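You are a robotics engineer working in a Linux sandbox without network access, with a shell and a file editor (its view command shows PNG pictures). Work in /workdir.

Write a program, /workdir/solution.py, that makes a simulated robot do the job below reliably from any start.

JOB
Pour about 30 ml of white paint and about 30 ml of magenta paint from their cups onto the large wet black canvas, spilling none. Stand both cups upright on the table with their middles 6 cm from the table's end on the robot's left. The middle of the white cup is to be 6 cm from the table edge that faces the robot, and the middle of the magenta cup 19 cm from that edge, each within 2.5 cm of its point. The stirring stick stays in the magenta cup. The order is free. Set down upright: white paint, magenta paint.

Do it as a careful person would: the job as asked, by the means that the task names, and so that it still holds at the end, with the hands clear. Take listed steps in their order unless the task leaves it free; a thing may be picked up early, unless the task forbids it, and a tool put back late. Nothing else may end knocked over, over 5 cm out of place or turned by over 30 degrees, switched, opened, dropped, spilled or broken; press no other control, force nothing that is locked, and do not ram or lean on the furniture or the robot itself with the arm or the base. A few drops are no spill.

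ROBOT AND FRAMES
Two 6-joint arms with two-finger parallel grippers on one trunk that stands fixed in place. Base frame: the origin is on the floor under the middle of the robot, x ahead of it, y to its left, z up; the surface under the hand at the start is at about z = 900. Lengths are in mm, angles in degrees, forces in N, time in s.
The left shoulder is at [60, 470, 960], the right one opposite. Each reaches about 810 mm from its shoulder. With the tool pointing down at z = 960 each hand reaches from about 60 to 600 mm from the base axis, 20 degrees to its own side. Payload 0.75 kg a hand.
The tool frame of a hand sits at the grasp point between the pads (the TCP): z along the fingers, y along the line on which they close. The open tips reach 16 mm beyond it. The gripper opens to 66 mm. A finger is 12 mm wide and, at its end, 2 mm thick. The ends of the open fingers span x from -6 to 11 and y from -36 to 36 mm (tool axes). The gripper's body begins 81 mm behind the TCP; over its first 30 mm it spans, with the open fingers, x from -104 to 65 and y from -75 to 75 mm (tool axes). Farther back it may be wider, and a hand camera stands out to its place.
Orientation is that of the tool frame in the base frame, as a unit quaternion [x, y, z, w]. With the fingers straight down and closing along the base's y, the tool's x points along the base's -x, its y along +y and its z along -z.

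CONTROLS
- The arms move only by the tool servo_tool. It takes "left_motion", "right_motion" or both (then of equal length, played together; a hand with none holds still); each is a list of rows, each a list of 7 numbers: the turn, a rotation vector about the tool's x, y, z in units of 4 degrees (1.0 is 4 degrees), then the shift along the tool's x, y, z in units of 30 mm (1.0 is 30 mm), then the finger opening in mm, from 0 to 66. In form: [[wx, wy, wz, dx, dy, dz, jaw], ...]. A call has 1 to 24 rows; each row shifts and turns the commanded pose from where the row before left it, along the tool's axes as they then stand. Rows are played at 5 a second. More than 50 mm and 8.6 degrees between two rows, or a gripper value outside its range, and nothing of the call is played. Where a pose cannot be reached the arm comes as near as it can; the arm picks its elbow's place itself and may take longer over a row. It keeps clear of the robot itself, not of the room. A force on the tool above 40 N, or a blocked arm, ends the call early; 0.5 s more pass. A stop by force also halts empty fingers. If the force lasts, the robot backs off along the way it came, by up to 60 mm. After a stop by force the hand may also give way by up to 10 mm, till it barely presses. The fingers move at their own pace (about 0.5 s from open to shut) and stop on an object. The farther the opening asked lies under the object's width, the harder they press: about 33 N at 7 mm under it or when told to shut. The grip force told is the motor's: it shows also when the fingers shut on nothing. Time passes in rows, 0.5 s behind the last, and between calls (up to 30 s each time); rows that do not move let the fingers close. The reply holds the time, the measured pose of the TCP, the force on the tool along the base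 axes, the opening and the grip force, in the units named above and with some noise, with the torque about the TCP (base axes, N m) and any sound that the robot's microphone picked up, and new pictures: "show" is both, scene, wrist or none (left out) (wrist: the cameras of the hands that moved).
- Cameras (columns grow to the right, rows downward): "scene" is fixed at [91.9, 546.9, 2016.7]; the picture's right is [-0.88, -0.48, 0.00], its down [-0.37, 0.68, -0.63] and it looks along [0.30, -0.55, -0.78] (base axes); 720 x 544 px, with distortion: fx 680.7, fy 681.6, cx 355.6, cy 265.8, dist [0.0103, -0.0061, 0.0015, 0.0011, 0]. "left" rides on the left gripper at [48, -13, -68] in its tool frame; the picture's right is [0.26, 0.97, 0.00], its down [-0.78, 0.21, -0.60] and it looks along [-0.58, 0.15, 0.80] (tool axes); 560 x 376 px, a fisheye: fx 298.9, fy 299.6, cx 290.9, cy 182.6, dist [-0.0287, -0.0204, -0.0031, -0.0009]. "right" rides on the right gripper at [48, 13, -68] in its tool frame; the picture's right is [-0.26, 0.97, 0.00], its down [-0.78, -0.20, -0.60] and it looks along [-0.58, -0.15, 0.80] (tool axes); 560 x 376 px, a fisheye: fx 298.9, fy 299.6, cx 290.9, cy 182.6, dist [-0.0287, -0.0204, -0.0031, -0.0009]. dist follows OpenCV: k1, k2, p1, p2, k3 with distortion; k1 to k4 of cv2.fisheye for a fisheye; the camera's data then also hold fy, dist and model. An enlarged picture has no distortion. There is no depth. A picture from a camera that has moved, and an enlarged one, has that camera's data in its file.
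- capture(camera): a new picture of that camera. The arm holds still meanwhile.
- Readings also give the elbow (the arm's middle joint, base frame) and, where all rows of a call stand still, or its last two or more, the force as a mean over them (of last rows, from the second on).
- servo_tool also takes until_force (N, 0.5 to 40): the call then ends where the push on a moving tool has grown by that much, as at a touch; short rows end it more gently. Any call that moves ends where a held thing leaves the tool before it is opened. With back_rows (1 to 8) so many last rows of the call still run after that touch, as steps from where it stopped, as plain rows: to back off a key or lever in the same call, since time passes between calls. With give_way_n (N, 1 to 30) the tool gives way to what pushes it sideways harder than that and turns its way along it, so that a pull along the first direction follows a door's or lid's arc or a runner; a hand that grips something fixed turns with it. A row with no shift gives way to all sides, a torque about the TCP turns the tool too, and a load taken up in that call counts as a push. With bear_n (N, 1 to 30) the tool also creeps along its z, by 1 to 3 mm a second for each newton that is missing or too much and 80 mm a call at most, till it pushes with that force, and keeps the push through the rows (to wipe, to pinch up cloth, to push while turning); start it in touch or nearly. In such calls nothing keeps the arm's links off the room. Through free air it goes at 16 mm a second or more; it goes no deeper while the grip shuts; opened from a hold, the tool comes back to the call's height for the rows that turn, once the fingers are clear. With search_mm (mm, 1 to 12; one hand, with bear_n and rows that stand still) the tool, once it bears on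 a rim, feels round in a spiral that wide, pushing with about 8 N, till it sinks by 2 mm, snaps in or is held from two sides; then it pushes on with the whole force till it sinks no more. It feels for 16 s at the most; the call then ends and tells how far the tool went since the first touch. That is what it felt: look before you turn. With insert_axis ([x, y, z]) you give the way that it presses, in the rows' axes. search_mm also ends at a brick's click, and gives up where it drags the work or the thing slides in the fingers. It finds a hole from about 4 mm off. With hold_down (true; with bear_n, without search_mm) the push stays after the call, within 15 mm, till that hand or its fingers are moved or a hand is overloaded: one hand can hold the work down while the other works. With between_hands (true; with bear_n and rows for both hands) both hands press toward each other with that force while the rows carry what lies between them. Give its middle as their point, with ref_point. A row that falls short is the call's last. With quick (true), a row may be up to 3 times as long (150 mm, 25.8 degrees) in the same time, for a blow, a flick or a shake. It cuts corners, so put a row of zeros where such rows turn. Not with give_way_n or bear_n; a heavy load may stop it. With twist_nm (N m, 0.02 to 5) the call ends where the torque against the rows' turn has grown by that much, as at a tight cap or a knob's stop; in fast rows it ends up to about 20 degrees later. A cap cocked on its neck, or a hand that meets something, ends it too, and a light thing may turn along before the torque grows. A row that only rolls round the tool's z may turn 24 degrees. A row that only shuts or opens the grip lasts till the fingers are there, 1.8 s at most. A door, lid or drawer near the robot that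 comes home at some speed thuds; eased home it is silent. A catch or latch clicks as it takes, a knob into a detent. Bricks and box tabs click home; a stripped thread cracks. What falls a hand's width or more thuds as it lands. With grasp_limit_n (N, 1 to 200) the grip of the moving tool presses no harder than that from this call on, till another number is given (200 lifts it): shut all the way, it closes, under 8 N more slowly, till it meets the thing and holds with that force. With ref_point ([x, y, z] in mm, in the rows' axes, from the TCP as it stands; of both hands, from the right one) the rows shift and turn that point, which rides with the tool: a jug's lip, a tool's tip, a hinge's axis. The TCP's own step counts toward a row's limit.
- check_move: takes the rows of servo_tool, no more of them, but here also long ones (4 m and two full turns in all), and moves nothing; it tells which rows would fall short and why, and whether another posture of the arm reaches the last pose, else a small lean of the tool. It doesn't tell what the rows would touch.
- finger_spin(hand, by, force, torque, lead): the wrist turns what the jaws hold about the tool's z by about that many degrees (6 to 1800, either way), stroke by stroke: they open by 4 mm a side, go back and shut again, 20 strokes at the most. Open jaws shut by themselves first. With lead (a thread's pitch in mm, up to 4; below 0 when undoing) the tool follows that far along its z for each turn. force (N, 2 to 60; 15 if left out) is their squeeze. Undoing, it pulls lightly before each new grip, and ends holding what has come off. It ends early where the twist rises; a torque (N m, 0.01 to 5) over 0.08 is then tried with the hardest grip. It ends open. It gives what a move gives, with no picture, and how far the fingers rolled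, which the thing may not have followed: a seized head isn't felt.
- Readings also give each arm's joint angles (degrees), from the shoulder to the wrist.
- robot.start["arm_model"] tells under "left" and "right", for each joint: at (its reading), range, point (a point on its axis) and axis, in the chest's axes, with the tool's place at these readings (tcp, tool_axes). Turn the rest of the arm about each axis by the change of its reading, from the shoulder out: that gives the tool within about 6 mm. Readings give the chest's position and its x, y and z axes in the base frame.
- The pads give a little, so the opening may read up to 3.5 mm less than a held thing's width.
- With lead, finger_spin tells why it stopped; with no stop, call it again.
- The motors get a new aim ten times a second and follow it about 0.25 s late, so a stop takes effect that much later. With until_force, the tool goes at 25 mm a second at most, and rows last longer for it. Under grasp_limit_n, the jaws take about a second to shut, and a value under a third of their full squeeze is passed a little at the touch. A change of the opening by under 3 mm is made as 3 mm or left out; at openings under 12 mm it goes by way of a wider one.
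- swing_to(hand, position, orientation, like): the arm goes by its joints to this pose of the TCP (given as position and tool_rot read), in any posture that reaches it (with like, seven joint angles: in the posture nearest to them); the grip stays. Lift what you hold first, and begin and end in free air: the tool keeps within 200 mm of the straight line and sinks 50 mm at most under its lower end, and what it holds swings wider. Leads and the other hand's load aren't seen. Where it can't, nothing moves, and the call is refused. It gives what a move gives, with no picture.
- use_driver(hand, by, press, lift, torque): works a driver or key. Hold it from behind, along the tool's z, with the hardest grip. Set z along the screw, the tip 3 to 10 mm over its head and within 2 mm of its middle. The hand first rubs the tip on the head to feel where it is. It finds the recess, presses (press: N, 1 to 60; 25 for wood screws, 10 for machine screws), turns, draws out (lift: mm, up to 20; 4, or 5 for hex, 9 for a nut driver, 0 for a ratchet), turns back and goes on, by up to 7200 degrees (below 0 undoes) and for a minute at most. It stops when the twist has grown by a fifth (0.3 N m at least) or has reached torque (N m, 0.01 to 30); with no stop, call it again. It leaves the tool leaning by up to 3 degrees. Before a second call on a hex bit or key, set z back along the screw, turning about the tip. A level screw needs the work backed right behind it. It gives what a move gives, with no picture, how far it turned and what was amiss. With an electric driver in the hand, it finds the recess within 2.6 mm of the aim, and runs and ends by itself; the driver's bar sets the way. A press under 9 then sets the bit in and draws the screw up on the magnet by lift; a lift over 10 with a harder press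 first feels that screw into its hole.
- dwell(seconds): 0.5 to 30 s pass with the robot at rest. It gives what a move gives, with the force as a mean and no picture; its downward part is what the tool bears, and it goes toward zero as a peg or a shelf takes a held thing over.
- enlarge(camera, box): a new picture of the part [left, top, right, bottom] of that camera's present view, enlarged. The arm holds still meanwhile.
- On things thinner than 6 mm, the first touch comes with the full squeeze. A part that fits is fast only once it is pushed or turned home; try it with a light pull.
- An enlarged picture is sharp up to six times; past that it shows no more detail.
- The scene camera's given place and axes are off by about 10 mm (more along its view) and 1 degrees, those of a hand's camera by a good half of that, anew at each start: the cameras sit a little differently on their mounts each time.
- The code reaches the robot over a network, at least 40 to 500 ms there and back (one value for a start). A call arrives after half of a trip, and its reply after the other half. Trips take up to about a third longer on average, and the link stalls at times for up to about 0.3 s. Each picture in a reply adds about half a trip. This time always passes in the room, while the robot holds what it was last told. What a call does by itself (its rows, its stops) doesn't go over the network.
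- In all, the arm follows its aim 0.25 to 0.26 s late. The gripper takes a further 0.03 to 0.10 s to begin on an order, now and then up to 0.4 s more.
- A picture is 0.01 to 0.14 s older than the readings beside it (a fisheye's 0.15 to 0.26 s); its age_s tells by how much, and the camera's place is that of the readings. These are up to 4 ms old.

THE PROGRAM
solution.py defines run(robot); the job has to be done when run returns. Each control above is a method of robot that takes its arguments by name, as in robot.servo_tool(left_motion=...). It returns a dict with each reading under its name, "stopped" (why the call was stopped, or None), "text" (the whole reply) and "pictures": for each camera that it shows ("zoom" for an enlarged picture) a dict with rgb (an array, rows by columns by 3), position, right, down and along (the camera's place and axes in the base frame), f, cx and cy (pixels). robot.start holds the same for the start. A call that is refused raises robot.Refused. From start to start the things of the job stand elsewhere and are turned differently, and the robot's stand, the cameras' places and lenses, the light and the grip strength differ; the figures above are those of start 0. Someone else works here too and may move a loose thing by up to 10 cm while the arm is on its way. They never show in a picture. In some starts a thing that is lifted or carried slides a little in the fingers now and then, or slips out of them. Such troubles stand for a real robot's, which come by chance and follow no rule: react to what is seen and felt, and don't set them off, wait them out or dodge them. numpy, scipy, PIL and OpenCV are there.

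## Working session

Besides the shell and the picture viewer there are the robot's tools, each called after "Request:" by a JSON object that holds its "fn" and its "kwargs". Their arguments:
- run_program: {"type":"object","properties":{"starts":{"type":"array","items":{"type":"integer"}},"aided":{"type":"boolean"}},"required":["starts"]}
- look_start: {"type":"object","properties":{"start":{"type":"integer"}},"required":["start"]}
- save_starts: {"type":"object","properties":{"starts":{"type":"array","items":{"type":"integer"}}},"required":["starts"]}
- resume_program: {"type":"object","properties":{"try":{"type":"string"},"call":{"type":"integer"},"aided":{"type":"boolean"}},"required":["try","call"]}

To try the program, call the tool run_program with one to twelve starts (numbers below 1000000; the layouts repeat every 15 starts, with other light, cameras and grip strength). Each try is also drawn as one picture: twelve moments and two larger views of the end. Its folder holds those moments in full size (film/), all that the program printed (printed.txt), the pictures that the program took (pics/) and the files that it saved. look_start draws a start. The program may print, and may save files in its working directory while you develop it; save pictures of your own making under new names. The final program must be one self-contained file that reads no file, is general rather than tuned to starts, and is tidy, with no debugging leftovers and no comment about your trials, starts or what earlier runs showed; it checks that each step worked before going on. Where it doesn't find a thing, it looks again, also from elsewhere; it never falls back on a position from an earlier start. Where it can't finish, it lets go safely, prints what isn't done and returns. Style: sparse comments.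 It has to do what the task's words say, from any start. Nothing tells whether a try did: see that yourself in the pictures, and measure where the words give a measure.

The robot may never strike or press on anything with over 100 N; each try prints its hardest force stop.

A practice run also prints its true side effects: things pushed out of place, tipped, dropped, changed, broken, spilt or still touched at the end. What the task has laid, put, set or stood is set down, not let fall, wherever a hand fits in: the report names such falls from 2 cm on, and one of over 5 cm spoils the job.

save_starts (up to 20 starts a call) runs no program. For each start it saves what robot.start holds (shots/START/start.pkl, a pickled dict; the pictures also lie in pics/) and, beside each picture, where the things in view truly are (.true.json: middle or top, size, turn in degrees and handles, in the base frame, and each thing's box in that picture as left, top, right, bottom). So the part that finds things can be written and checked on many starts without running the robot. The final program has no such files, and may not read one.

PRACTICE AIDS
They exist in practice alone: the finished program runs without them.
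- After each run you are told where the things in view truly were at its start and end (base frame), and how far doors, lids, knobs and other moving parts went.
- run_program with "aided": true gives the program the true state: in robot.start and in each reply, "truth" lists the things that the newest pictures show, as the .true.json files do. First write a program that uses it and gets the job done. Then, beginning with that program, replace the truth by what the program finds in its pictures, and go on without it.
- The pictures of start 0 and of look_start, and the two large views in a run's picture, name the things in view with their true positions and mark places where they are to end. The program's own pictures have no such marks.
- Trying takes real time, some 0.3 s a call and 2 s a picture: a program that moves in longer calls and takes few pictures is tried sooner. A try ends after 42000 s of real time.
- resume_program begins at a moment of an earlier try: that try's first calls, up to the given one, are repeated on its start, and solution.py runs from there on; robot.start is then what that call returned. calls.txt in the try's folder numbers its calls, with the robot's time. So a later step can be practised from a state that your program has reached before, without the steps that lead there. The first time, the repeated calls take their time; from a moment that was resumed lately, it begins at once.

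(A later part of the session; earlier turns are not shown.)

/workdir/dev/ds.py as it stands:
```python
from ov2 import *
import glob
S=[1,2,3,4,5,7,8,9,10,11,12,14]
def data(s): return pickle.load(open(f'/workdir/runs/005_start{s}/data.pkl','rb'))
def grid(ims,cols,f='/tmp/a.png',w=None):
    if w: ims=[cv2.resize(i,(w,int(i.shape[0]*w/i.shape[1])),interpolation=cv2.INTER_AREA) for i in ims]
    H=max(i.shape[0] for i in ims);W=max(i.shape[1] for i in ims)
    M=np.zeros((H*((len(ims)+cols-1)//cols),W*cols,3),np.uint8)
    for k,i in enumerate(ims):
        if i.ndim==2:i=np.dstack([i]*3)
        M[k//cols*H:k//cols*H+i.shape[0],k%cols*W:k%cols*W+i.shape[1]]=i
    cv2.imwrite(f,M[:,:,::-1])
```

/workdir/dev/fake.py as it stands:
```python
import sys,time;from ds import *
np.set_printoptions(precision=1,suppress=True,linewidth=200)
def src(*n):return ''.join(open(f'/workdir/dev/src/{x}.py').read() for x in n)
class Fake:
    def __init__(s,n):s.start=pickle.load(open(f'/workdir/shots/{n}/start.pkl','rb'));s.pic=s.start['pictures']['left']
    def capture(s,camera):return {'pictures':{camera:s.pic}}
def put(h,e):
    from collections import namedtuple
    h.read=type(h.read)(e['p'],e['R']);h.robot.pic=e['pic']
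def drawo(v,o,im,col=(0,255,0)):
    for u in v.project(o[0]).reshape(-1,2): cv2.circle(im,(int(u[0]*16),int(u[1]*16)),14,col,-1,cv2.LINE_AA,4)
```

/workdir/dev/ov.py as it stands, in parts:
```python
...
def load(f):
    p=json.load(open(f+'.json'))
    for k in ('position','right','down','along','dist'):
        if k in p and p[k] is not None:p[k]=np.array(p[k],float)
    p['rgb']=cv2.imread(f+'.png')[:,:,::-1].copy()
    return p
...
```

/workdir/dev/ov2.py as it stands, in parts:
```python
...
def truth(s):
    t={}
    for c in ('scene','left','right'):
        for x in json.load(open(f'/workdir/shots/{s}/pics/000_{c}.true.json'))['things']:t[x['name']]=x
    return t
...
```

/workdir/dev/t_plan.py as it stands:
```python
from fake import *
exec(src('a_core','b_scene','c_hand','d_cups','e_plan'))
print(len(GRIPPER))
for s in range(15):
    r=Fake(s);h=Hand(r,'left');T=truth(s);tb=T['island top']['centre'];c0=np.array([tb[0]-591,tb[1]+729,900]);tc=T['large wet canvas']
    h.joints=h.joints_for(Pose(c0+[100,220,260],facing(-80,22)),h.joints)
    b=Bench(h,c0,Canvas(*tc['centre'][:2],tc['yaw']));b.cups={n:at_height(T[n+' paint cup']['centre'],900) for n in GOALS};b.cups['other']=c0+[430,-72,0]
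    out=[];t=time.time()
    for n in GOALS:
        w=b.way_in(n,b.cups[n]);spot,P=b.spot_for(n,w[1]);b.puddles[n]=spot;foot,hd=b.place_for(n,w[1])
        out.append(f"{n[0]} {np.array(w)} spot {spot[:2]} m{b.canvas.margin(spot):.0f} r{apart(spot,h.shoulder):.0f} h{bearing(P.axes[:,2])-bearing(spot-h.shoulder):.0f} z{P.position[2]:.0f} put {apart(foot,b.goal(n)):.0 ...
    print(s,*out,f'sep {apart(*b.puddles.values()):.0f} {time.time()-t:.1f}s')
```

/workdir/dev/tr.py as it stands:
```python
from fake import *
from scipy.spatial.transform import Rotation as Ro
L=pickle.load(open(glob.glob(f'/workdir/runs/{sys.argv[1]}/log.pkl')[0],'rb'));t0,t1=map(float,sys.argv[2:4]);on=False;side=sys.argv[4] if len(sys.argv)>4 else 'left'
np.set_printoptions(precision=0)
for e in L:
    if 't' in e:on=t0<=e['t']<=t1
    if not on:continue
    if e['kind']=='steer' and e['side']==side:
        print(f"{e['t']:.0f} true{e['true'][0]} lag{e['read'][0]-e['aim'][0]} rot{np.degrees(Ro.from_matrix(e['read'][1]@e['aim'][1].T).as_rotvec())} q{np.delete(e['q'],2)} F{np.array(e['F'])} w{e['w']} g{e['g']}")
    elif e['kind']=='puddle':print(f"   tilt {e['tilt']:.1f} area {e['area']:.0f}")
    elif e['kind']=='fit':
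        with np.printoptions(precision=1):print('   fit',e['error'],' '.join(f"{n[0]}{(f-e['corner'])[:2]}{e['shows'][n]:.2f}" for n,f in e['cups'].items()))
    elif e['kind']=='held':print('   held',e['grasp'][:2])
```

```bash
cd /workdir/dev && python tr.py 013_start7 0 600 | cut -c1-200 | head -150
```

```text
5 true[ 398.  422. 1171.] lag[-2.  2.  1.] rot[ 0.  0. -0.] q[ -0.  -2.  72.  15. 107. 104.] F[-12.  -0.  -9.] w66.1 g0.1
10 true[ 376.  463. 1163.] lag[-0.  0.  3.] rot[ 1. -1. -0.] q[-32.  -5. 100.  65. 108.  76.] F[ 1. -1.  5.] w66.1 g0.0
   fit [  0.6   0.7   1.7 -11.2  -3.8   5.1] m[266.  -72.1]0.61 o[428.3 -69.7]0.60 w[165.3 -43.8]0.57
16 true[407. 335. 963.] lag[2. 0. 3.] rot[ 0. -1. -0.] q[-11.  21. 129.  92.  89.  28.] F[1. 1. 5.] w66.1 g0.2
18 true[ 381.  337. 1014.] lag[ 4.  1. -4.] rot[-1.  1. -0.] q[-10.  -4. 137.  88.  71.  49.] F[12.  4. -4.] w66.1 g0.0
19 true[ 387.  315. 1007.] lag[-1.  1.  1.] rot[ 0. -0.  0.] q[ -5.  -3. 137.  92.  67.  47.] F[-9.  1.  3.] w66.1 g0.0
   fit [  1.6   1.6   2.1 -13.3   0.7   9.3] m[266.3 -72.3]0.51 w[163.8 -41.9]0.57
23 true[412. 259. 963.] lag[-2.  1.  0.] rot[ 0. -0. -0.] q[  7.   9. 134. 107.  61.  35.] F[-11.   2.   5.] w66.1 g0.2
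   fit [  1.9   2.1   2.3 -14.8   3.2   9.2] m[265.4 -71.4]0.40 w[163.9 -42.1]0.50
26 true[423. 236. 959.] lag[-3.  1.  1.] rot[ 0.  0. -0.] q[ 12.  12. 131. 112.  60.  34.] F[-10.   4.   4.] w66.1 g0.2
27 true[431. 222. 953.] lag[-2.  2.  0.] rot[ 0.  0. -0.] q[ 14.  15. 128. 114.  58.  33.] F[-11.   4.   4.] w66.1 g0.1
28 true[442. 197. 946.] lag[-2.  1.  0.] rot[ 1.  0. -0.] q[ 18.  18. 125. 117.  56.  32.] F[-11.   5.   5.] w66.1 g0.0
32 true[443. 196. 945.] lag[-1.  1. -0.] rot[ 0. -0. -0.] q[ 18.  18. 124. 117.  56.  32.] F[-8.  2.  6.] w50.5 g4.2
34 true[ 444.  196. 1027.] lag[  1.   0. -19.] rot[ 1.  2. -0.] q[ 18.   7. 120. 104.  50.  54.] F[  2.   0. -12.] w50.5 g3.9
36 true[ 445.  196. 1136.] lag[  4.  -1. -19.] rot[ 1.  2. -0.] q[ 18.  -2. 107.  84.  48.  83.] F[ 2. -2. -9.] w50.5 g4.4
   held (np.float64(15.0), np.float64(45.34450750014037))
50 true[ 431. -122. 1166.] lag[ 3. 13. -4.] rot[ 0. -0.  1.] q[ 47.  53.  15.  53.  55. 128.] F[-3.  3.  0.] w50.5 g3.5
52 true[ 433. -123. 1038.] lag[  6.  12. -37.] rot[3. 2. 1.] q[48. 44. 56. 78. 36. 73.] F[ 21. -21.  -3.] w50.5 g4.1
54 true[ 432. -123. 1023.] lag[  4.  11. -37.] rot[3. 2. 1.] q[50. 42. 63. 92. 30. 39.] F[ 19. -20.  -6.] w50.5 g3.5
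56 true[ 430. -131. 1045.] lag[  5.  12. -41.] rot[3. 2. 1.] q[50. 42. 60. 90. 30. 42.] F[-0.  1. -8.] w50.5 g3.8
57 true[ 429. -134. 1056.] lag[  6.  11. -40.] rot[3. 2. 2.] q[50. 42. 58. 89. 30. 43.] F[-1.  1. -9.] w50.5 g3.7
59 true[ 429. -136. 1060.] lag[  6.  10. -36.] rot[2. 1. 1.] q[50. 42. 58. 91. 29. 35.] F[ 18. -19.  -4.] w50.5 g4.1
   tilt 46.5 area 0
62 true[ 429. -136. 1060.] lag[  5.  10. -37.] rot[3. 2. 1.] q[51. 42. 58. 90. 29. 35.] F[  9. -10.  -6.] w50.5 g3.8
   tilt 46.9 area 0
64 true[ 428. -136. 1060.] lag[  5.  10. -36.] rot[3. 2. 1.] q[51. 42. 58. 90. 29. 34.] F[ 11. -13.  -6.] w50.5 g3.8
   tilt 47.9 area 0
67 true[ 428. -136. 1061.] lag[  5.  10. -36.] rot[3. 2. 1.] q[51. 42. 58. 90. 29. 33.] F[ 12. -14.  -6.] w50.5 g4.1
   tilt 49.0 area 0
69 true[ 428. -136. 1063.] lag[  5.  10. -34.] rot[2. 1. 1.] q[51. 42. 58. 91. 29. 31.] F[ 15. -17.  -4.] w50.5 g4.0
   tilt 50.2 area 0
72 true[ 428. -136. 1063.] lag[  4.  10. -34.] rot[3. 1. 1.] q[51. 42. 58. 90. 29. 31.] F[ 8. -7. -4.] w50.5 g3.7
   tilt 51.1 area 0
74 true[ 428. -136. 1064.] lag[  5.  10. -33.] rot[2. 1. 1.] q[51. 42. 58. 90. 29. 29.] F[  9. -10.  -4.] w50.5 g4.2
   tilt 52.4 area 0
77 true[ 428. -136. 1064.] lag[  4.  10. -32.] rot[2. 1. 1.] q[51. 42. 58. 91. 28. 28.] F[ 15. -16.  -3.] w50.5 g4.0
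   tilt 53.3 area 0
80 true[ 428. -136. 1064.] lag[  4.  10. -33.] rot[2. 1. 1.] q[51. 41. 59. 90. 28. 28.] F[ 12. -13.  -5.] w50.5 g4.9
   tilt 54.1 area 0
82 true[ 428. -136. 1065.] lag[  4.  10. -31.] rot[2. 1. 1.] q[51. 41. 59. 91. 28. 26.] F[ 11. -11.  -3.] w50.5 g4.1
   tilt 55.4 area 0
85 true[ 427. -136. 1065.] lag[  4.  10. -31.] rot[2. 1. 1.] q[51. 41. 59. 91. 28. 25.] F[ 14. -15.  -3.] w50.5 g4.0
   tilt 56.2 area 0
88 true[ 427. -136. 1065.] lag[  4.  10. -32.] rot[2. 1. 1.] q[51. 41. 59. 91. 28. 24.] F[ 7. -7. -4.] w50.5 g4.0
   tilt 57.1 area 0
90 true[ 427. -136. 1066.] lag[  4.  10. -30.] rot[2. 1. 1.] q[51. 41. 59. 91. 28. 23.] F[ 10. -11.  -3.] w50.5 g4.1
   tilt 58.2 area 0
93 true[ 427. -136. 1066.] lag[  4.  10. -30.] rot[2. 1. 1.] q[51. 41. 59. 91. 28. 22.] F[ 11. -12.  -2.] w50.5 g4.8
   tilt 59.3 area 58
95 true[ 427. -136. 1066.] lag[  4.  10. -30.] rot[2. 1. 1.] q[51. 41. 59. 91. 28. 21.] F[ 10. -12.  -3.] w50.5 g4.0
   tilt 60.4 area 684
98 true[ 427. -136. 1067.] lag[  4.  10. -29.] rot[2. 1. 1.] q[51. 41. 59. 92. 28. 19.] F[ 10. -11.  -2.] w50.5 g3.8
   tilt 61.2 area 1130
101 true[ 427. -136. 1068.] lag[  4.  10. -29.] rot[2. 1. 1.] q[51. 41. 59. 92. 28. 18.] F[ 10. -12.  -3.] w50.5 g3.9
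   tilt 62.3 area 2109
103 true[ 427. -135. 1067.] lag[  3.  10. -30.] rot[2. 1. 1.] q[51. 41. 59. 91. 27. 18.] F[ 7. -7. -4.] w50.5 g4.0
   tilt 63.3 area 3528
106 true[ 428. -135. 1066.] lag[  5.  10. -31.] rot[2. 1. 1.] q[51. 41. 60. 92. 27. 16.] F[ 12. -14.  -3.] w50.5 g3.9
   tilt 64.0 area 4906
108 true[ 427. -135. 1066.] lag[  4.  10. -31.] rot[2. 1. 1.] q[51. 41. 60. 92. 27. 15.] F[ 8. -9. -4.] w50.5 g3.3
   tilt 65.0 area 6275
111 true[ 427. -135. 1066.] lag[  4.  11. -30.] rot[2. 1. 1.] q[51. 41. 60. 92. 27. 14.] F[ 9. -9. -3.] w50.5 g4.4
   tilt 66.1 area 7816
116 true[ 427. -135. 1067.] lag[  3.  11. -29.] rot[2. 1. 1.] q[51. 40. 60. 92. 27. 14.] F[ 7. -8. -3.] w50.5 g3.8
   tilt 66.1 area 7786
121 true[ 428. -123. 1047.] lag[  1.  11. -13.] rot[1. 0. 1.] q[50. 40. 62. 89. 31. 47.] F[ 2. -6.  1.] w50.5 g3.7
126 true[ 426. -123. 1102.] lag[-1. 12. -8.] rot[1. 0. 1.] q[ 47.  44.  44.  67.  45. 106.] F[-18.  18.  -5.] w50.5 g3.8
   tilt 1.3 area 7742
127 true[ 427. -123. 1146.] lag[-0. 12. -8.] rot[1. 0. 1.] q[ 47.  47.  29.  58.  51. 120.] F[-21.  21.  -7.] w50.5 g3.6
131 true[ 335.  187. 1162.] lag[-2.  8. -8.] rot[1. 1. 1.] q[ 26. -20. 121.  82.  45.  88.] F[11. -7.  2.] w50.5 g4.2
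134 true[ 331.  192. 1007.] lag[-6. 12.  1.] rot[ 1. -1.  1.] q[ 25.  -6. 141. 115.  51.  38.] F[ 0. -2.  6.] w50.5 g3.5
136 true[336. 182. 971.] lag[-8. 15. -3.] rot[1. 0. 1.] q[ 26.   2. 141. 121.  54.  31.] F[-10.   6.   5.] w50.5 g3.8
138 true[339. 179. 956.] lag[-7. 14. -2.] rot[1. 0. 1.] q[ 26.   6. 141. 124.  57.  26.] F[-7.  5.  5.] w50.5 g3.4
139 true[340. 178. 947.] lag[-4. 13.  2.] rot[ 0. -0.  1.] q[ 26.   9. 141. 125.  58.  23.] F[-0.  0.  7.] w50.5 g3.8
140 true[339. 178. 946.] lag[-2. 12.  4.] rot[-0. -1.  1.] q[ 26.   9. 141. 125.  59.  23.] F[ 4. -2.  6.] w50.5 g4.3
141 true[338. 179. 944.] lag[-2. 12.  5.] rot[-0. -1.  1.] q[ 26.   9. 142. 126.  59.  22.] F[ 5. -0.  6.] w50.2 g3.3
144 true[336. 180. 941.] lag[-4. 12.  2.] rot[ 0. -0.  1.] q[ 27.   9. 142. 126.  58.  22.] F[1. 1. 4.] w66.1 g0.0
145 true[320. 225. 943.] lag[-5. 10. -7.] rot[1. 1. 1.] q[ 18.   4. 148. 117.  62.  25.] F[ 10.  -6. -10.] w66.1 g0.2
147 true[ 264.  359. 1008.] lag[-10.   8.  -4.] rot[-1.  1.  1.] q[-24. -21. 155.  77.  84.  47.] F[  2.  -1. -12.] w66.1 g0.1
149 true[289. 329. 961.] lag[-10.  11.   1.] rot[0. 0. 1.] q[-14.  11. 154.  90.  92.  13.] F[-8.  1.  7.] w66.1 g0.1
150 true[297. 321. 960.] lag[-10.  10.   1.] rot[-0. -0.  1.] q[-12.  13. 152.  92.  92.  13.] F[-9.  0.  7.] w66.1 g0.0
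153 true[ 364.  475. 1160.] lag[-12.  12.  -0.] rot[-0. -0.  1.] q[-33.  -4. 101.  66. 109.  72.] F[-9. -8. -5.] w66.1 g0.0
   fit [  0.3   0.7   1.7 -11.3  -1.6   6.1] m[268.6 -74.7]0.63 o[431.6 -70.5]0.61 w[ 62.9 -61.8]0.60
159 true[497. 320. 960.] lag[-11.  16.  -0.] rot[0. 1. 1.] q[ -6.  31. 110.  96.  85.  39.] F[-12.   0.   5.] w66.1 g0.0
160 true[506. 308. 960.] lag[-10.  16.  -1.] rot[0. 0. 1.] q[ -5.  32. 107.  97.  84.  39.] F[-13.  -0.   5.] w66.1 g0.1
162 true[ 496.  326. 1001.] lag[-10.  12. -17.] rot[-1.  2.  1.] q[ -6.  20. 107.  83.  76.  58.] F[ 0. -1. -8.] w66.1 g0.0
163 true[ 501.  306. 1002.] lag[-11.  16.  -4.] rot[-0.  1.  1.] q[ -3.  20. 106.  84.  73.  57.] F[-12.   1.   2.] w66.1 g0.1
164 true[ 510.  296. 1006.] lag[-10.  17.  -3.] rot[0. 1. 1.] q[ -2.  21. 103.  84.  72.  58.] F[-14.   0.   2.] w66.1 g0.0
   fit [  1.5   1.5   2.1 -13.2   2.3   9.6] m[270.3 -70.1]0.58
167 true[531. 234. 965.] lag[-9. 17. -2.] rot[0. 1. 1.] q[ 7. 30. 98. 91. 66. 53.] F[-14.   3.   4.] w66.1 g0.0
   fit [  1.5   2.2   2.1 -13.5   5.2   8.3] m[270.6 -71.1]0.55
170 true[538. 210. 957.] lag[-8. 17. -2.] rot[0. 1. 1.] q[10. 32. 95. 94. 64. 52.] F[-15.   3.   4.] w66.1 g0.0
171 true[540. 195. 952.] lag[-8. 17. -3.] rot[0. 0. 1.] q[12. 33. 94. 95. 62. 52.] F[-16.   5.   5.] w66.1 g0.1
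172 true[549. 168. 945.] lag[-7. 18. -4.] rot[0. 0. 1.] q[15. 37. 90. 96. 60. 53.] F[-14.   5.   3.] w66.1 g0.1
175 true[550. 168. 944.] lag[-6. 17. -5.] rot[0. 0. 1.] q[15. 37. 90. 96. 60. 54.] F[-7.  2.  2.] w55.1 g3.1
178 true[ 551.  167. 1017.] lag[ -5.  16. -32.] rot[1. 3. 1.] q[15. 30. 85. 88. 59. 70.] F[  1.  -0. -10.] w55.1 g2.6
180 true[ 548.  182. 1126.] lag[  1.  14. -29.] rot[1. 3. 1.] q[14. 22. 76. 78. 62. 90.] F[-0. -2. -9.] w55.1 g2.9
181 true[ 550.  175. 1149.] lag[  3.  16. -27.] rot[1. 3. 1.] q[14. 22. 72. 77. 62. 91.] F[-1.  1. -8.] w55.1 g2.5
   held (np.float64(15.0), np.float64(44.37556605798102))
190 true[ 540.  -35. 1163.] lag[ 1. 18. -7.] rot[0. 0. 1.] q[ 36.  52.  16.  54.  54. 128.] F[-12.   9.  -2.] w55.1 g2.8
192 true[ 543.  -39. 1039.] lag[  4.  14. -36.] rot[2. 2. 1.] q[37. 44. 54. 77. 36. 74.] F[ 22. -15.  -4.] w55.1 g2.6
194 true[ 542.  -39. 1022.] lag[  4.  14. -39.] rot[2. 2. 1.] q[39. 43. 62. 91. 30. 40.] F[ 20. -16.  -6.] w55.1 g2.5
195 true[ 540.  -49. 1046.] lag[  4.  14. -41.] rot[3. 2. 1.] q[39. 43. 58. 89. 30. 43.] F[-1.  1. -8.] w55.1 g3.3
196 true[ 541.  -52. 1059.] lag[  5.  15. -37.] rot[2. 2. 1.] q[40. 43. 56. 87. 30. 46.] F[-4.  2. -8.] w55.1 g2.9
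198 true[ 541.  -53. 1060.] lag[  5.  13. -37.] rot[2. 2. 1.] q[40. 43. 56. 88. 29. 39.] F[ 18. -12.  -6.] w55.1 g2.9
   tilt 45.9 area 0
201 true[ 541.  -53. 1061.] lag[  5.  13. -36.] rot[2. 2. 1.] q[40. 43. 57. 88. 28. 38.] F[ 19. -14.  -5.] w55.1 g2.9
   tilt 47.0 area 0
203 true[ 540.  -54. 1062.] lag[  5.  13. -34.] rot[2. 2. 1.] q[40. 43. 57. 89. 29. 36.] F[ 12. -10.  -3.] w55.1 g2.6
   tilt 48.3 area 0
206 true[ 540.  -54. 1062.] lag[  5.  13. -34.] rot[2. 2. 1.] q[40. 43. 57. 89. 28. 35.] F[ 14. -10.  -5.] w55.1 g3.0
   tilt 48.9 area 0
209 true[ 540.  -54. 1062.] lag[  5.  13. -34.] rot[2. 2. 1.] q[40. 42. 57. 89. 28. 34.] F[ 16. -12.  -5.] w55.1 g2.7
   tilt 50.0 area 0
211 true[ 540.  -54. 1062.] lag[  5.  13. -34.] rot[2. 2. 1.] q[40. 42. 57. 88. 28. 34.] F[ 15. -12.  -6.] w55.1 g3.1
   tilt 50.6 area 0
214 true[ 540.  -53. 1060.] lag[  4.  13. -36.] rot[2. 2. 1.] q[40. 42. 57. 89. 28. 32.] F[12. -9. -7.] w55.1 g2.9
   tilt 52.1 area 0
216 true[ 539.  -53. 1062.] lag[  4.  13. -35.] rot[2. 2. 1.] q[40. 42. 57. 89. 28. 31.] F[ 5. -4. -6.] w55.1 g2.7
   tilt 53.0 area 259
219 true[ 539.  -53. 1062.] lag[  4.  13. -34.] rot[2. 3. 1.] q[40. 42. 57. 88. 28. 31.] F[ 6. -4. -6.] w55.1 g3.3
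   tilt 53.6 area 775
222 true[ 539.  -53. 1064.] lag[  4.  13. -33.] rot[2. 2. 1.] q[40. 42. 57. 89. 28. 29.] F[ 12. -10.  -4.] w55.1 g2.2
   tilt 54.9 area 1389
224 true[ 539.  -53. 1064.] lag[  4.  13. -32.] rot[2. 2. 1.] q[40. 42. 57. 89. 28. 28.] F[10. -7. -4.] w55.1 g2.3
   tilt 55.6 area 2103
227 true[ 539.  -53. 1064.] lag[  4.  13. -32.] rot[2. 2. 1.] q[40. 42. 57. 89. 27. 27.] F[11. -8. -5.] w55.1 g3.0
   tilt 56.9 area 3006
230 true[ 539.  -53. 1065.] lag[  4.  13. -32.] rot[2. 2. 1.] q[40. 42. 58. 89. 27. 26.] F[13. -9. -3.] w55.1 g2.9
   tilt 58.1 area 4169
232 true[ 539.  -53. 1066.] lag[  4.  13. -31.] rot[2. 2. 1.] q[40. 42. 58. 90. 27. 24.] F[11. -7. -3.] w55.1 g2.8
   tilt 58.9 area 5219
235 true[ 539.  -53. 1065.] lag[  4.  13. -31.] rot[2. 2. 1.] q[40. 42. 58. 89. 27. 24.] F[ 7. -4. -4.] w55.1 g2.5
   tilt 59.8 area 6338
237 true[ 540.  -53. 1065.] lag[  4.  14. -31.] rot[2. 2. 1.] q[40. 42. 58. 90. 27. 22.] F[ 8. -8. -4.] w55.1 g2.5
   tilt 60.7 area 7630
242 true[ 539.  -53. 1066.] lag[  4.  14. -30.] rot[2. 2. 1.] q[40. 42. 58. 90. 27. 22.] F[ 7. -7. -3.] w55.1 g2.8
   tilt 60.7 area 9572
247 true[ 538.  -40. 1043.] lag[ -0.  13. -17.] rot[1. 1. 1.] q[39. 42. 61. 88. 30. 48.] F[ 8. -7. -1.] w55.1 g2.2
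252 true[ 538.  -39. 1100.] lag[ -1.  15. -10.] rot[1. 0. 1.] q[ 36.  45.  42.  66.  45. 108.] F[-21.  14.  -5.] w55.1 g2.9
   tilt 1.2 area 11106
253 true[ 538.  -39. 1146.] lag[-1. 14. -9.] rot[1. 0. 1.] q[ 36.  49.  26.  57.  51. 122.] F[-24.  16.  -8.] w55.1 g2.4
256 true[ 468.  191. 1151.] lag[  1.  11. -19.] rot[1. 2. 1.] q[15.  5. 95. 79. 59. 86.] F[17. -6.  1.] w55.1 g2.7
260 true[ 461.  193. 1004.] lag[-6. 14.  0.] rot[ 0. -0.  1.] q[ 15.  16. 112.  97.  59.  52.] F[ 1. -2.  5.] w55.1 g2.7
262 true[467. 182. 970.] lag[-6. 17. -4.] rot[1. 1. 1.] q[ 16.  21. 111. 101.  60.  46.] F[-12.   4.   3.] w55.1 g3.0
263 true[467. 179. 955.] lag[-6. 17. -4.] rot[0. 1. 1.] q[ 16.  24. 111. 102.  60.  43.] F[-9.  4.  4.] w55.1 g3.2
265 true[469. 178. 946.] lag[-4. 16. -0.] rot[0. 0. 1.] q[ 17.  25. 111. 104.  60.  41.] F[-3.  2.  5.] w53.4 g1.1
266 true[469. 178. 946.] lag[-2. 14.  3.] rot[-0. -0.  1.] q[ 17.  25. 111. 104.  60.  41.] F[ 6. -1.  4.] w53.9 g5.8
267 true[467. 178. 943.] lag[-2. 14.  3.] rot[-1. -0.  2.] q[ 17.  25. 112. 104.  60.  41.] F[ 6. -2.  5.] w53.9 g4.5
269 true[465. 178. 940.] lag[-4. 14.  0.] rot[-0. -0.  1.] q[ 17.  26. 112. 103.  60.  41.] F[-1. -1.  5.] w65.8 g0.2
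```

```bash
cd /workdir/dev && python lev.py 012 013; python - <<'E'
from fake import *
for run in ['012_start0','013_start1','013_start2','013_start3','013_start5','013_start7']:
    L=pickle.load(open(f'/workdir/runs/{run}/log.pkl','rb'))
    for n in ('white','magenta'):
        P=[e for e in L if e['kind']=='puddle' and e['name']==n]
        k=[i for i,e in enumerate(P) if e['area']>0]
        if k:print(run,n[0],' '.join(f"{e['tilt']:.1f}:{e['area']:.0f}" for e in P[max(0,k[0]-1):]))
E
cat an9.py | head -50
```

```text
012_start0 w lev 51.0->38.0 = 28.0 ml; static 56.9->63.7; first wet 60.4 (717) max 66.9 area 7020
012_start0 m lev 52.6->43.2 = 24.6 ml; static 52.1->58.0; first wet 56.9 (281) max 63.1 area 9011
013_start1 w lev 40.0->27.8 = 24.2 ml; static 62.8->68.5; first wet 66.0 (303) max 72.1 area 6786
013_start2 w lev 59.6->58.6 = 2.4 ml; static 50.7->51.5; first wet 67.2 (728) max 74.1 area 4786
013_start2 m lev 43.4->34.8 = 20.9 ml; static 57.9->62.4; first wet 64.4 (220) max 70.2 area 10305
013_start3 w lev 47.8->36.0 = 24.9 ml; static 58.8->64.7; first wet 63.0 (156) max 70.0 area 9158
013_start3 m lev 46.6->47.6 = -2.6 ml; static 56.1->55.5; first wet 65.3 (5009) max 71.5 area 0
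013_start5 w lev 45.8->29.2 = 33.9 ml; static 59.9->67.9; first wet 60.5 (578) max 67.4 area 8933
013_start7 w lev 50.0->34.4 = 33.1 ml; static 57.5->65.4; first wet 59.3 (58) max 66.1 area 7742
013_start7 m lev 54.0->41.8 = 31.9 ml; static 51.1->58.8; first wet 53.0 (259) max 60.7 area 11106
012_start0 w 59.0:0 60.4:717 61.0:1320 61.9:2236 63.2:3519 63.9:4881 65.2:6155 66.1:7027 66.9:7052 66.9:7050 1.1:7020
012_start0 m 55.9:0 56.9:281 58.0:764 59.2:1597 59.9:2420 60.7:3023 62.1:3852 63.1:4811 63.1:6466 4.7:9011
013_start1 w 63.7:0 64.9:30 66.0:303 66.9:1452 68.0:3031 68.9:4780 69.9:6438 71.0:7008 72.1:6983 72.1:6984 1.2:6786
013_start1 m 54.7:0 55.3:280 56.1:1044 57.3:2139 58.5:3338 59.1:4553 60.2:5739 60.9:6927 62.4:8142 62.5:10002 4.2:13689
013_start2 w 66.0:0 67.2:728 68.1:2081 68.9:3238 70.0:4634 70.9:4964 72.1:5012 72.6:4973 74.0:4942 74.1:4944 1.3:4786
013_start2 m 63.4:0 64.4:220 65.3:1198 66.4:2002 67.0:2756 67.9:3714 69.0:4717 70.1:5886 70.2:7467 5.4:10305
013_start3 w 62.2:0 63.0:156 64.3:792 65.1:1219 66.0:2127 67.2:3367 68.0:4764 69.1:6067 69.7:7341 70.0:8727 2.1:9158
013_start3 m 64.6:0 65.3:5009 66.6:5792 67.6:6275 68.5:6658 69.7:6856 70.2:7061 71.5:7255 71.5:7416 19.1:0
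013_start5 w 59.5:0 60.5:578 61.2:1598 62.2:2827 63.2:4055 63.9:4678 65.0:5612 66.2:6705 67.2:7783 67.4:8630 1.1:8933
013_start7 w 58.2:0 59.3:58 60.4:684 61.2:1130 62.3:2109 63.3:3528 64.0:4906 65.0:6275 66.1:7816 66.1:7786 1.3:7742
013_start7 m 52.1:0 53.0:259 53.6:775 54.9:1389 55.6:2103 56.9:3006 58.1:4169 58.9:5219 59.8:6338 60.7:7630 60.7:9572 1.2:11106
from ds import *
ims=[]
for s in range(15):
    p=pickle.load(open(f'/workdir/shots/{s}/start.pkl','rb'))['pictures']['scene']
    im=p['rgb'].copy();cv2.putText(im,f"{s} {np.round(p['position']).astype(int).tolist()}",(5,25),0,.8,(0,255,0),2);ims.append(im)
grid(ims,4,w=495)
```

View /tmp/a.png

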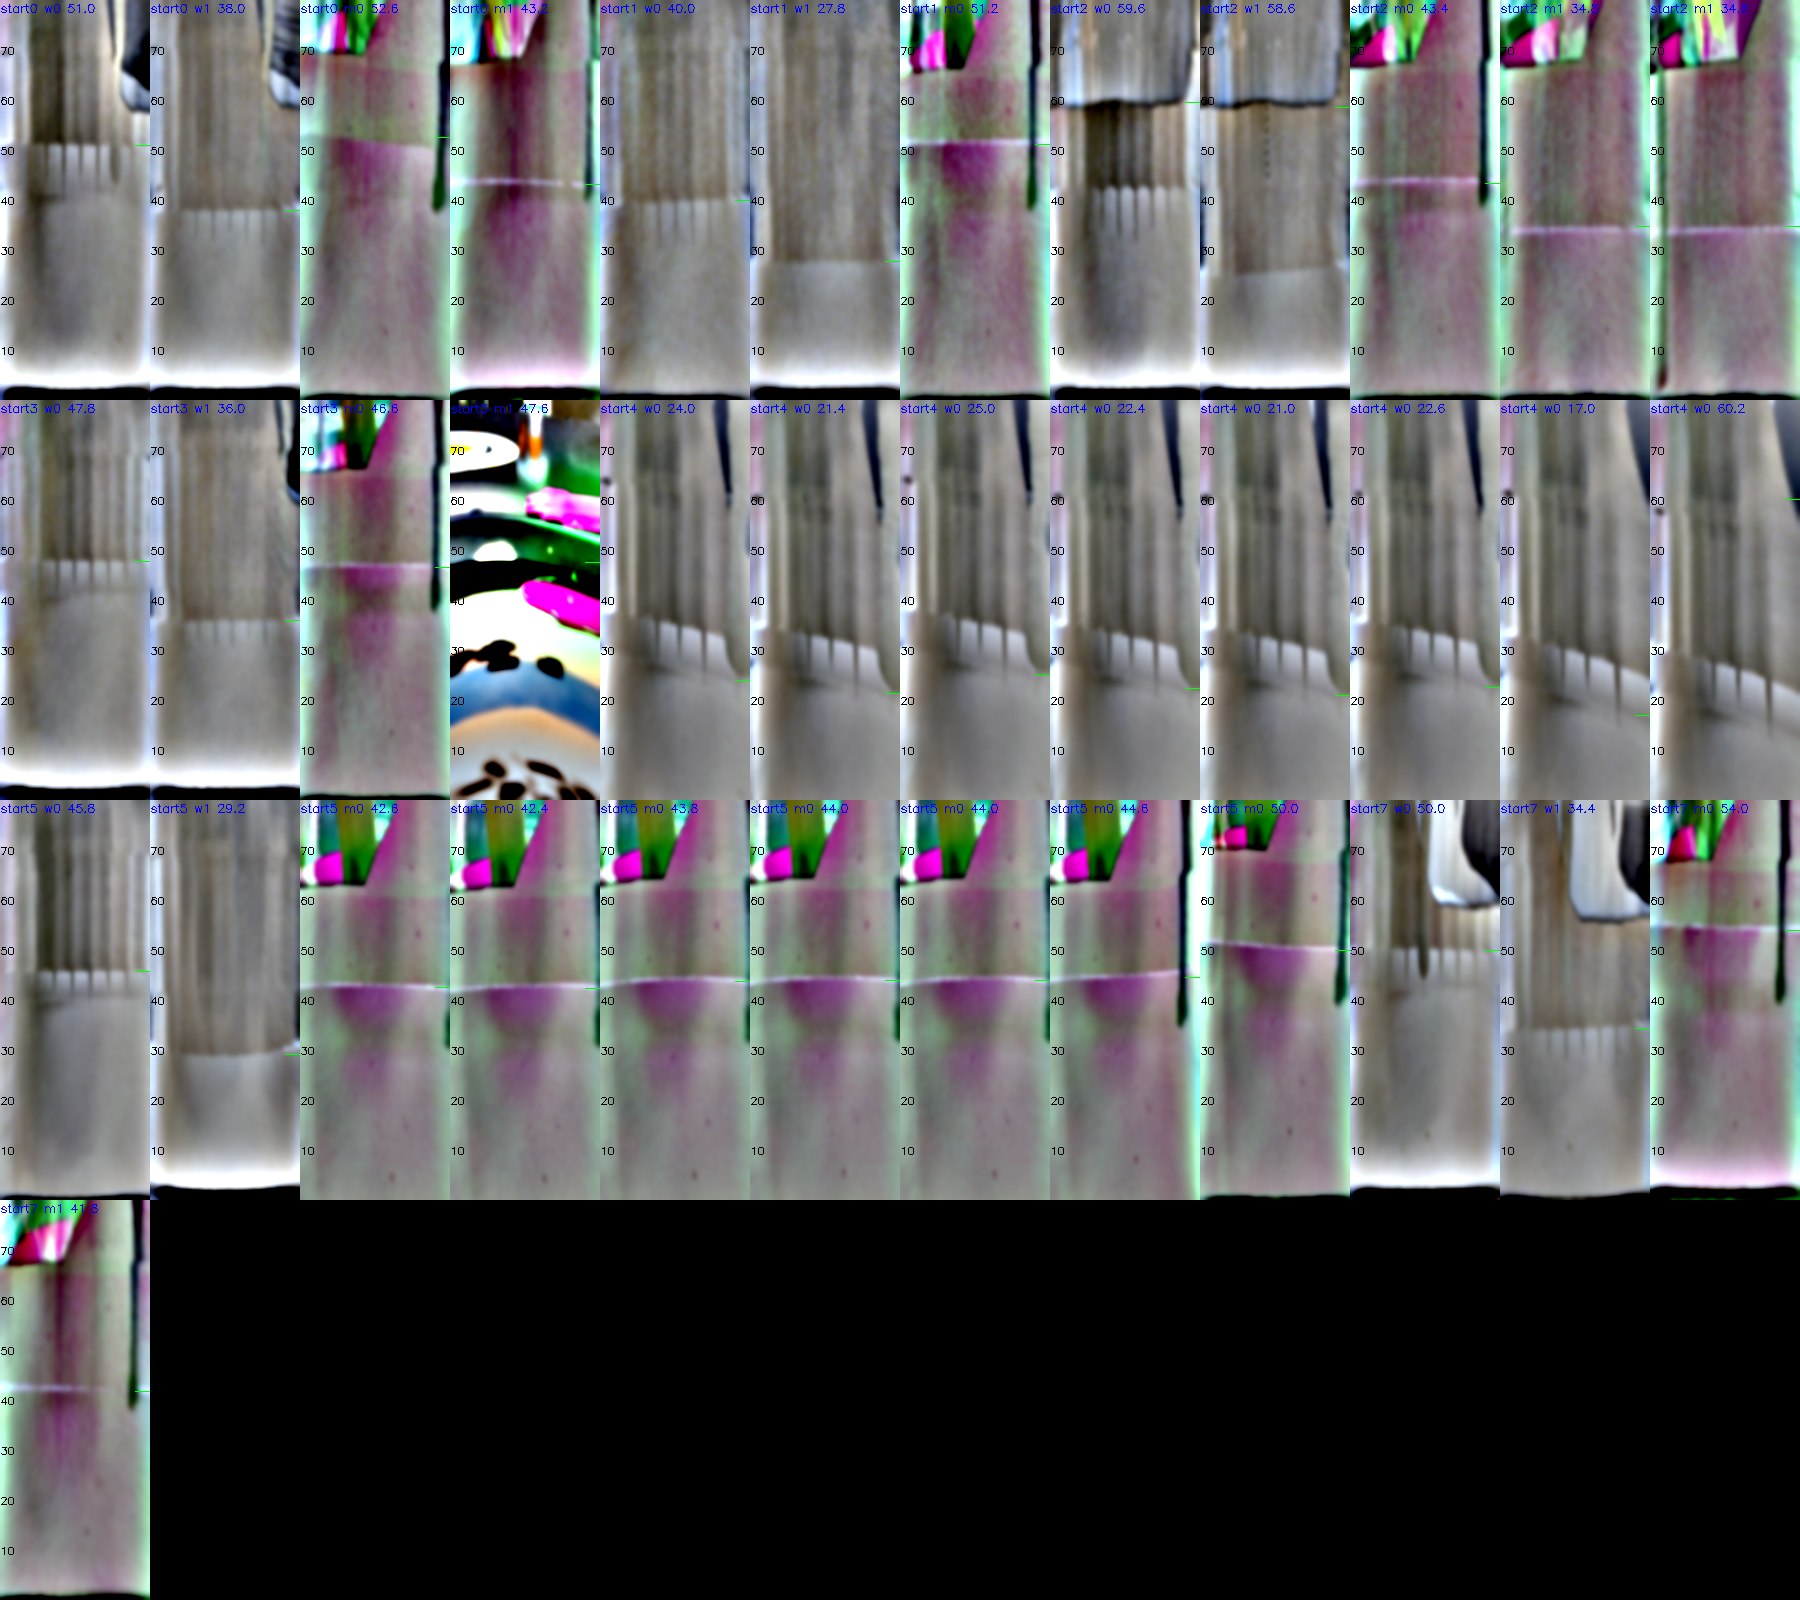

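```bash
cd /workdir/dev && python - <<'E'
from fake import *
ims=[]
for run,n in [('013_start2','white'),('013_start2','magenta'),('013_start7','white'),('013_start7','magenta'),('013_start3','white')]:
    L=pickle.load(open(f'/workdir/runs/{run}/log.pkl','rb'))
    K=[i for i,e in enumerate(L) if e['kind']=='puddle' and e['name']==n and e['area']>0]
    for i in [K[0],K[2],K[4],K[-3],K[-2],K[-1]]:
        im=L[i-1]['pic']['rgb'][:300,120:460].copy();cv2.putText(im,f"{run[4:]} {L[i]['tilt']:.1f} {L[i]['area']:.0f}",(5,290),0,.5,(0,255,0));ims.append(im)
grid(ims,6,w=330)
E
```

```text
(no output)
```

View /tmp/a.png

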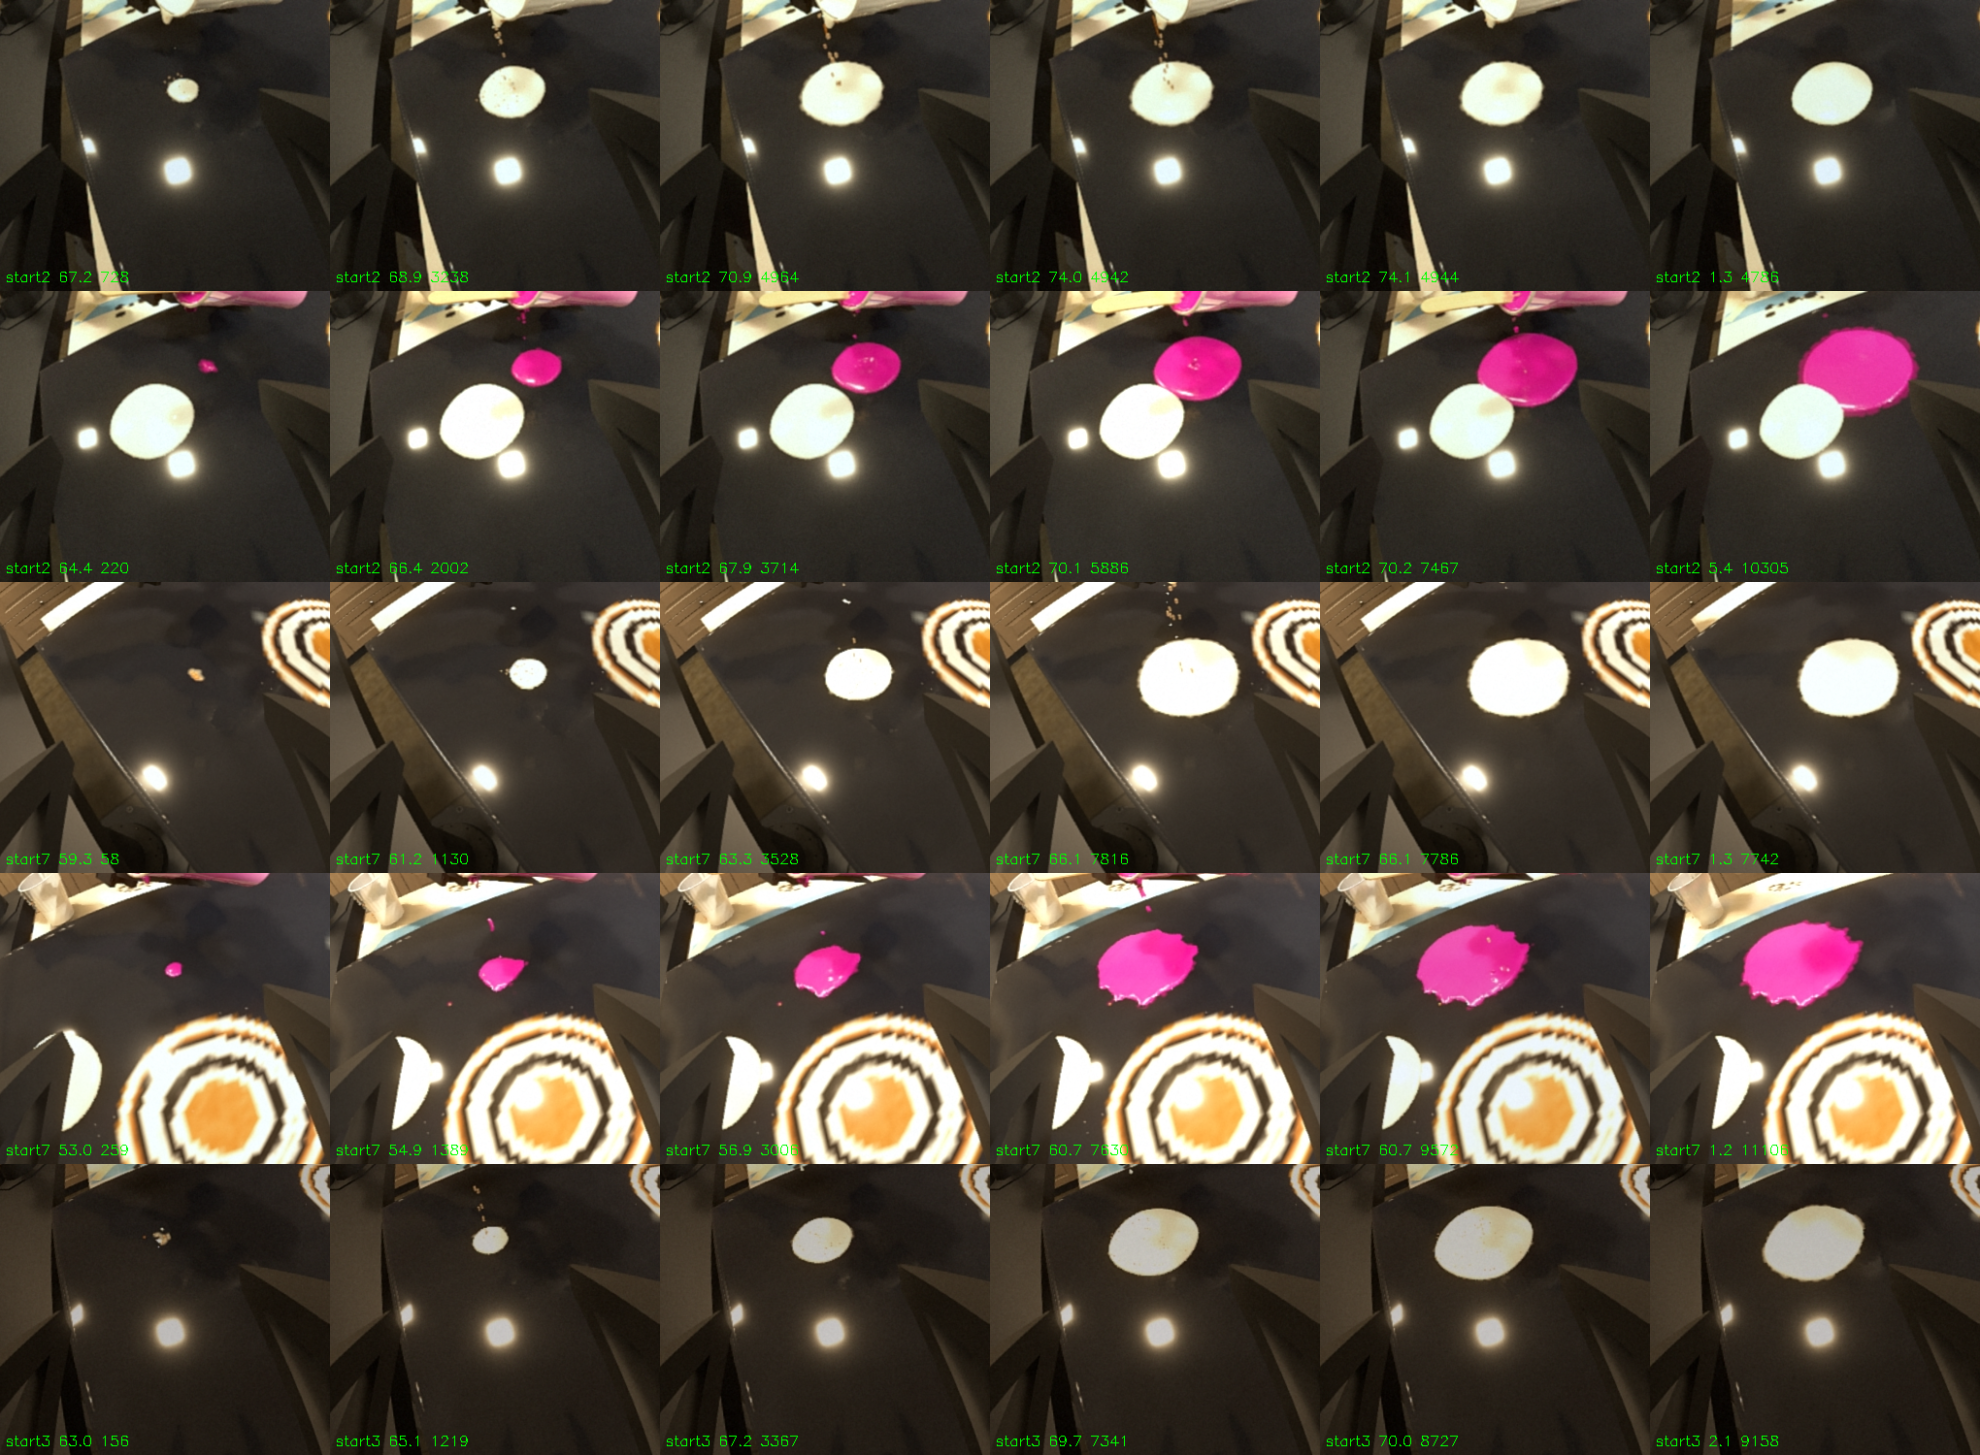

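```bash
cd /workdir/dev && ls ../runs/013_start7 | head; sed -n 20,34p ../runs/013_start7/calls.txt | cut -c1-300; grep -il short ../runs/*/calls.txt ../runs/*/printed.txt | head; python t_plan.py; python - <<'E'
from fake import *
r=Fake(0);m=r.start['arm_model']['left'];print(m['range'],m['at']);print(np.array(m['point']));print(np.array(m['axis']));print(list(r.start.keys()))
T=truth(0)
for n in T:print(n,T[n]['size'],T[n]['centre'])
E
```

```text
calls.txt
film
film.png
log.pkl
pics
printed.txt
solution.py
20 40.0 s servo_tool
21 40.1 s capture
22 41.9 s servo_tool
23 42.0 s capture
24 43.6 s servo_tool
25 43.8 s capture
26 45.6 s servo_tool
27 45.7 s capture
28 49.9 s servo_tool
29 52.0 s servo_tool
30 54.3 s servo_tool
31 55.7 s servo_tool
32 56.7 s servo_tool
33 58.9 s servo_tool
34 59.0 s capture
647
0 w [-70.  15.] spot [ 536.2 -104. ] m132 r746 h-14 z1060 put 0 -70 m [-70.  15.] spot [606.2 -34. ] m129 r743 h-14 z1060 put 0 -75 sep 99 3.3s
1 w [-70.  15.] spot [ 438.1 -174. ] m138 r747 h-14 z1060 put 0 -70 m [-70.  15.] spot [ 508.1 -118. ] m134 r739 h-14 z1060 put 0 -75 sep 90 4.0s
2 w [-70.  15.] spot [ 410.1 -188.1] m107 r745 h-14 z1060 put 0 -70 m [-70.  15.] spot [ 480.1 -146.1] m121 r746 h-14 z1060 put 0 -75 sep 82 6.5s
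3 w [-50.  15.] spot [ 368.  -173.8] m117 r714 h-26 z1060 put 0 -70 m [-70.  15.] spot [ 438.  -173.8] m138 r747 h-14 z1060 put 0 -75 sep 70 5.8s
4 w [-70.  15.] spot [ 396.  -146.2] m143 r702 h-26 z1060 put 0 -70 m [-70.  15.] spot [494.  -76.2] m135 r697 h-26 z1060 put 0 -75 sep 120 0.5s
5 w [-50.  15.] spot [ 395.8 -188. ] m131 r739 h-14 z1060 put 0 -70 m [-70.  15.] spot [ 479.8 -146. ] m141 r746 h-14 z1060 put 0 -75 sep 94 4.3s
6 w [-85.  15.] spot [ 410.  -187.8] m139 r745 h-14 z1060 put 0 -70 m [-70.  15.] spot [ 508.  -117.8] m133 r739 h-14 z1060 put 0 -75 sep 120 3.2s
7 w [-70.  15.] spot [395.9 -90.1] m134 r653 h-26 z1060 put 0 -70 m [-70.  15.] spot [507.9 -62.1] m144 r696 h-26 z1060 put 0 -75 sep 115 0.5s
8 w [-70.  15.] spot [ 466. -146.] m137 r738 h-14 z1060 put 0 -70 m [-70.  15.] spot [550. -90.] m132 r744 h-14 z1060 put 0 -75 sep 101 4.0s
9 w [-70.  15.] spot [ 438.1 -118.1] m140 r699 h-26 z1060 put 0 -70 m [-70.  15.] spot [536.1 -48.1] m142 r703 h-26 z1060 put 0 -75 sep 120 0.4s
10 w [-75.  15.] spot [ 493.9 -131.9] m138 r742 h-14 z1060 put 0 -70 m [-70.  15.] spot [577.9 -47.9] m136 r733 h-20 z1060 put 0 -75 sep 119 2.4s
11 w [-75.  15.] spot [ 494.1 -132. ] m94 r742 h-14 z1060 put 0 -70 m [-70.  15.] spot [ 536.1 -104. ] m127 r746 h-14 z1060 put 0 -75 sep 50 5.9s
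12 w [-70.  15.] spot [ 466. -146.] m144 r738 h-14 z1060 put 0 -70 m [-70.  15.] spot [536. -48.] m138 r703 h-26 z1060 put 0 -75 sep 120 0.7s
13 w [-90.  15.] spot [ 452. -160.] m103 r742 h-14 z1060 put 0 -70 m [-70.  15.] spot [ 480. -146.] m133 r746 h-14 z1060 put 0 -75 sep 31 7.1s
14 w [-55.  15.] spot [ 437.8 -173.9] m128 r747 h-14 z1060 put 0 -70 m [-70.  15.] spot [ 479.8 -145.9] m129 r746 h-14 z1060 put 0 -75 sep 50 5.8s
[[-175.0, 175.0], [-104.0, 70.0], [0.0, 0.0], [2.0, 178.0], [-175.0, 175.0], [-105.0, 126.0], [-175.0, 175.0]] [0.0, -19.22, 0.0, 90.75, 0.04, 108.91, 0.07]
[[ 60.  470.  -48. ]
 [ 60.  470.    0. ]
 [ 60.  470.    0. ]
 [ 17.5 470.  302.9]
 [207.2 470.  366.2]
 [302.1 470.  397.9]
 [301.2 469.9 293.2]]
[[ 0.   0.  -1. ]
 [ 0.   1.   0. ]
 [ 0.   0.   0. ]
 [ 0.   1.   0. ]
 [-0.9  0.  -0.3]
 [ 0.   1.  -0. ]
 [ 0.   0.   1. ]]
['stopped', 'text', 'clock', 'left_position', 'left_tool_rot', 'left_force', 'left_torque', 'left_width', 'left_grasp_force', 'left_joint angles', 'left_elbow', 'right_position', 'right_tool_rot', 'right_force', 'right_torque', 'right_width', 'right_grasp_force', 'right_joint angles', 'right_elbow', 'chest position', 'chest axes', 'pictures', 'arm_model']
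white paint cup [66.0, 66.0, 96.0] [415.0, 203.0, 948.0]
large wet canvas [610.0, 466.0, 50.0] [635.0, -211.0, 925.0]
island top [1458.0, 1182.0, 38.0] [879.0, -491.0, 881.0]
magenta paint cup [72.0, 72.0, 94.0] [559.0, 166.0, 947.0]
white-dipped stirring stick [190.0, 19.0, 2.0] [339.0, -539.0, 901.0]
silicone spatula [316.0, 37.0, 14.0] [440.0, -654.0, 907.0]
magenta-dipped stirring stick [150.0, 18.0, 2.0] [564.0, 183.0, 971.0]
navy-dipped stirring stick [176.0, 19.0, 2.0] [670.0, -632.0, 971.0]
```

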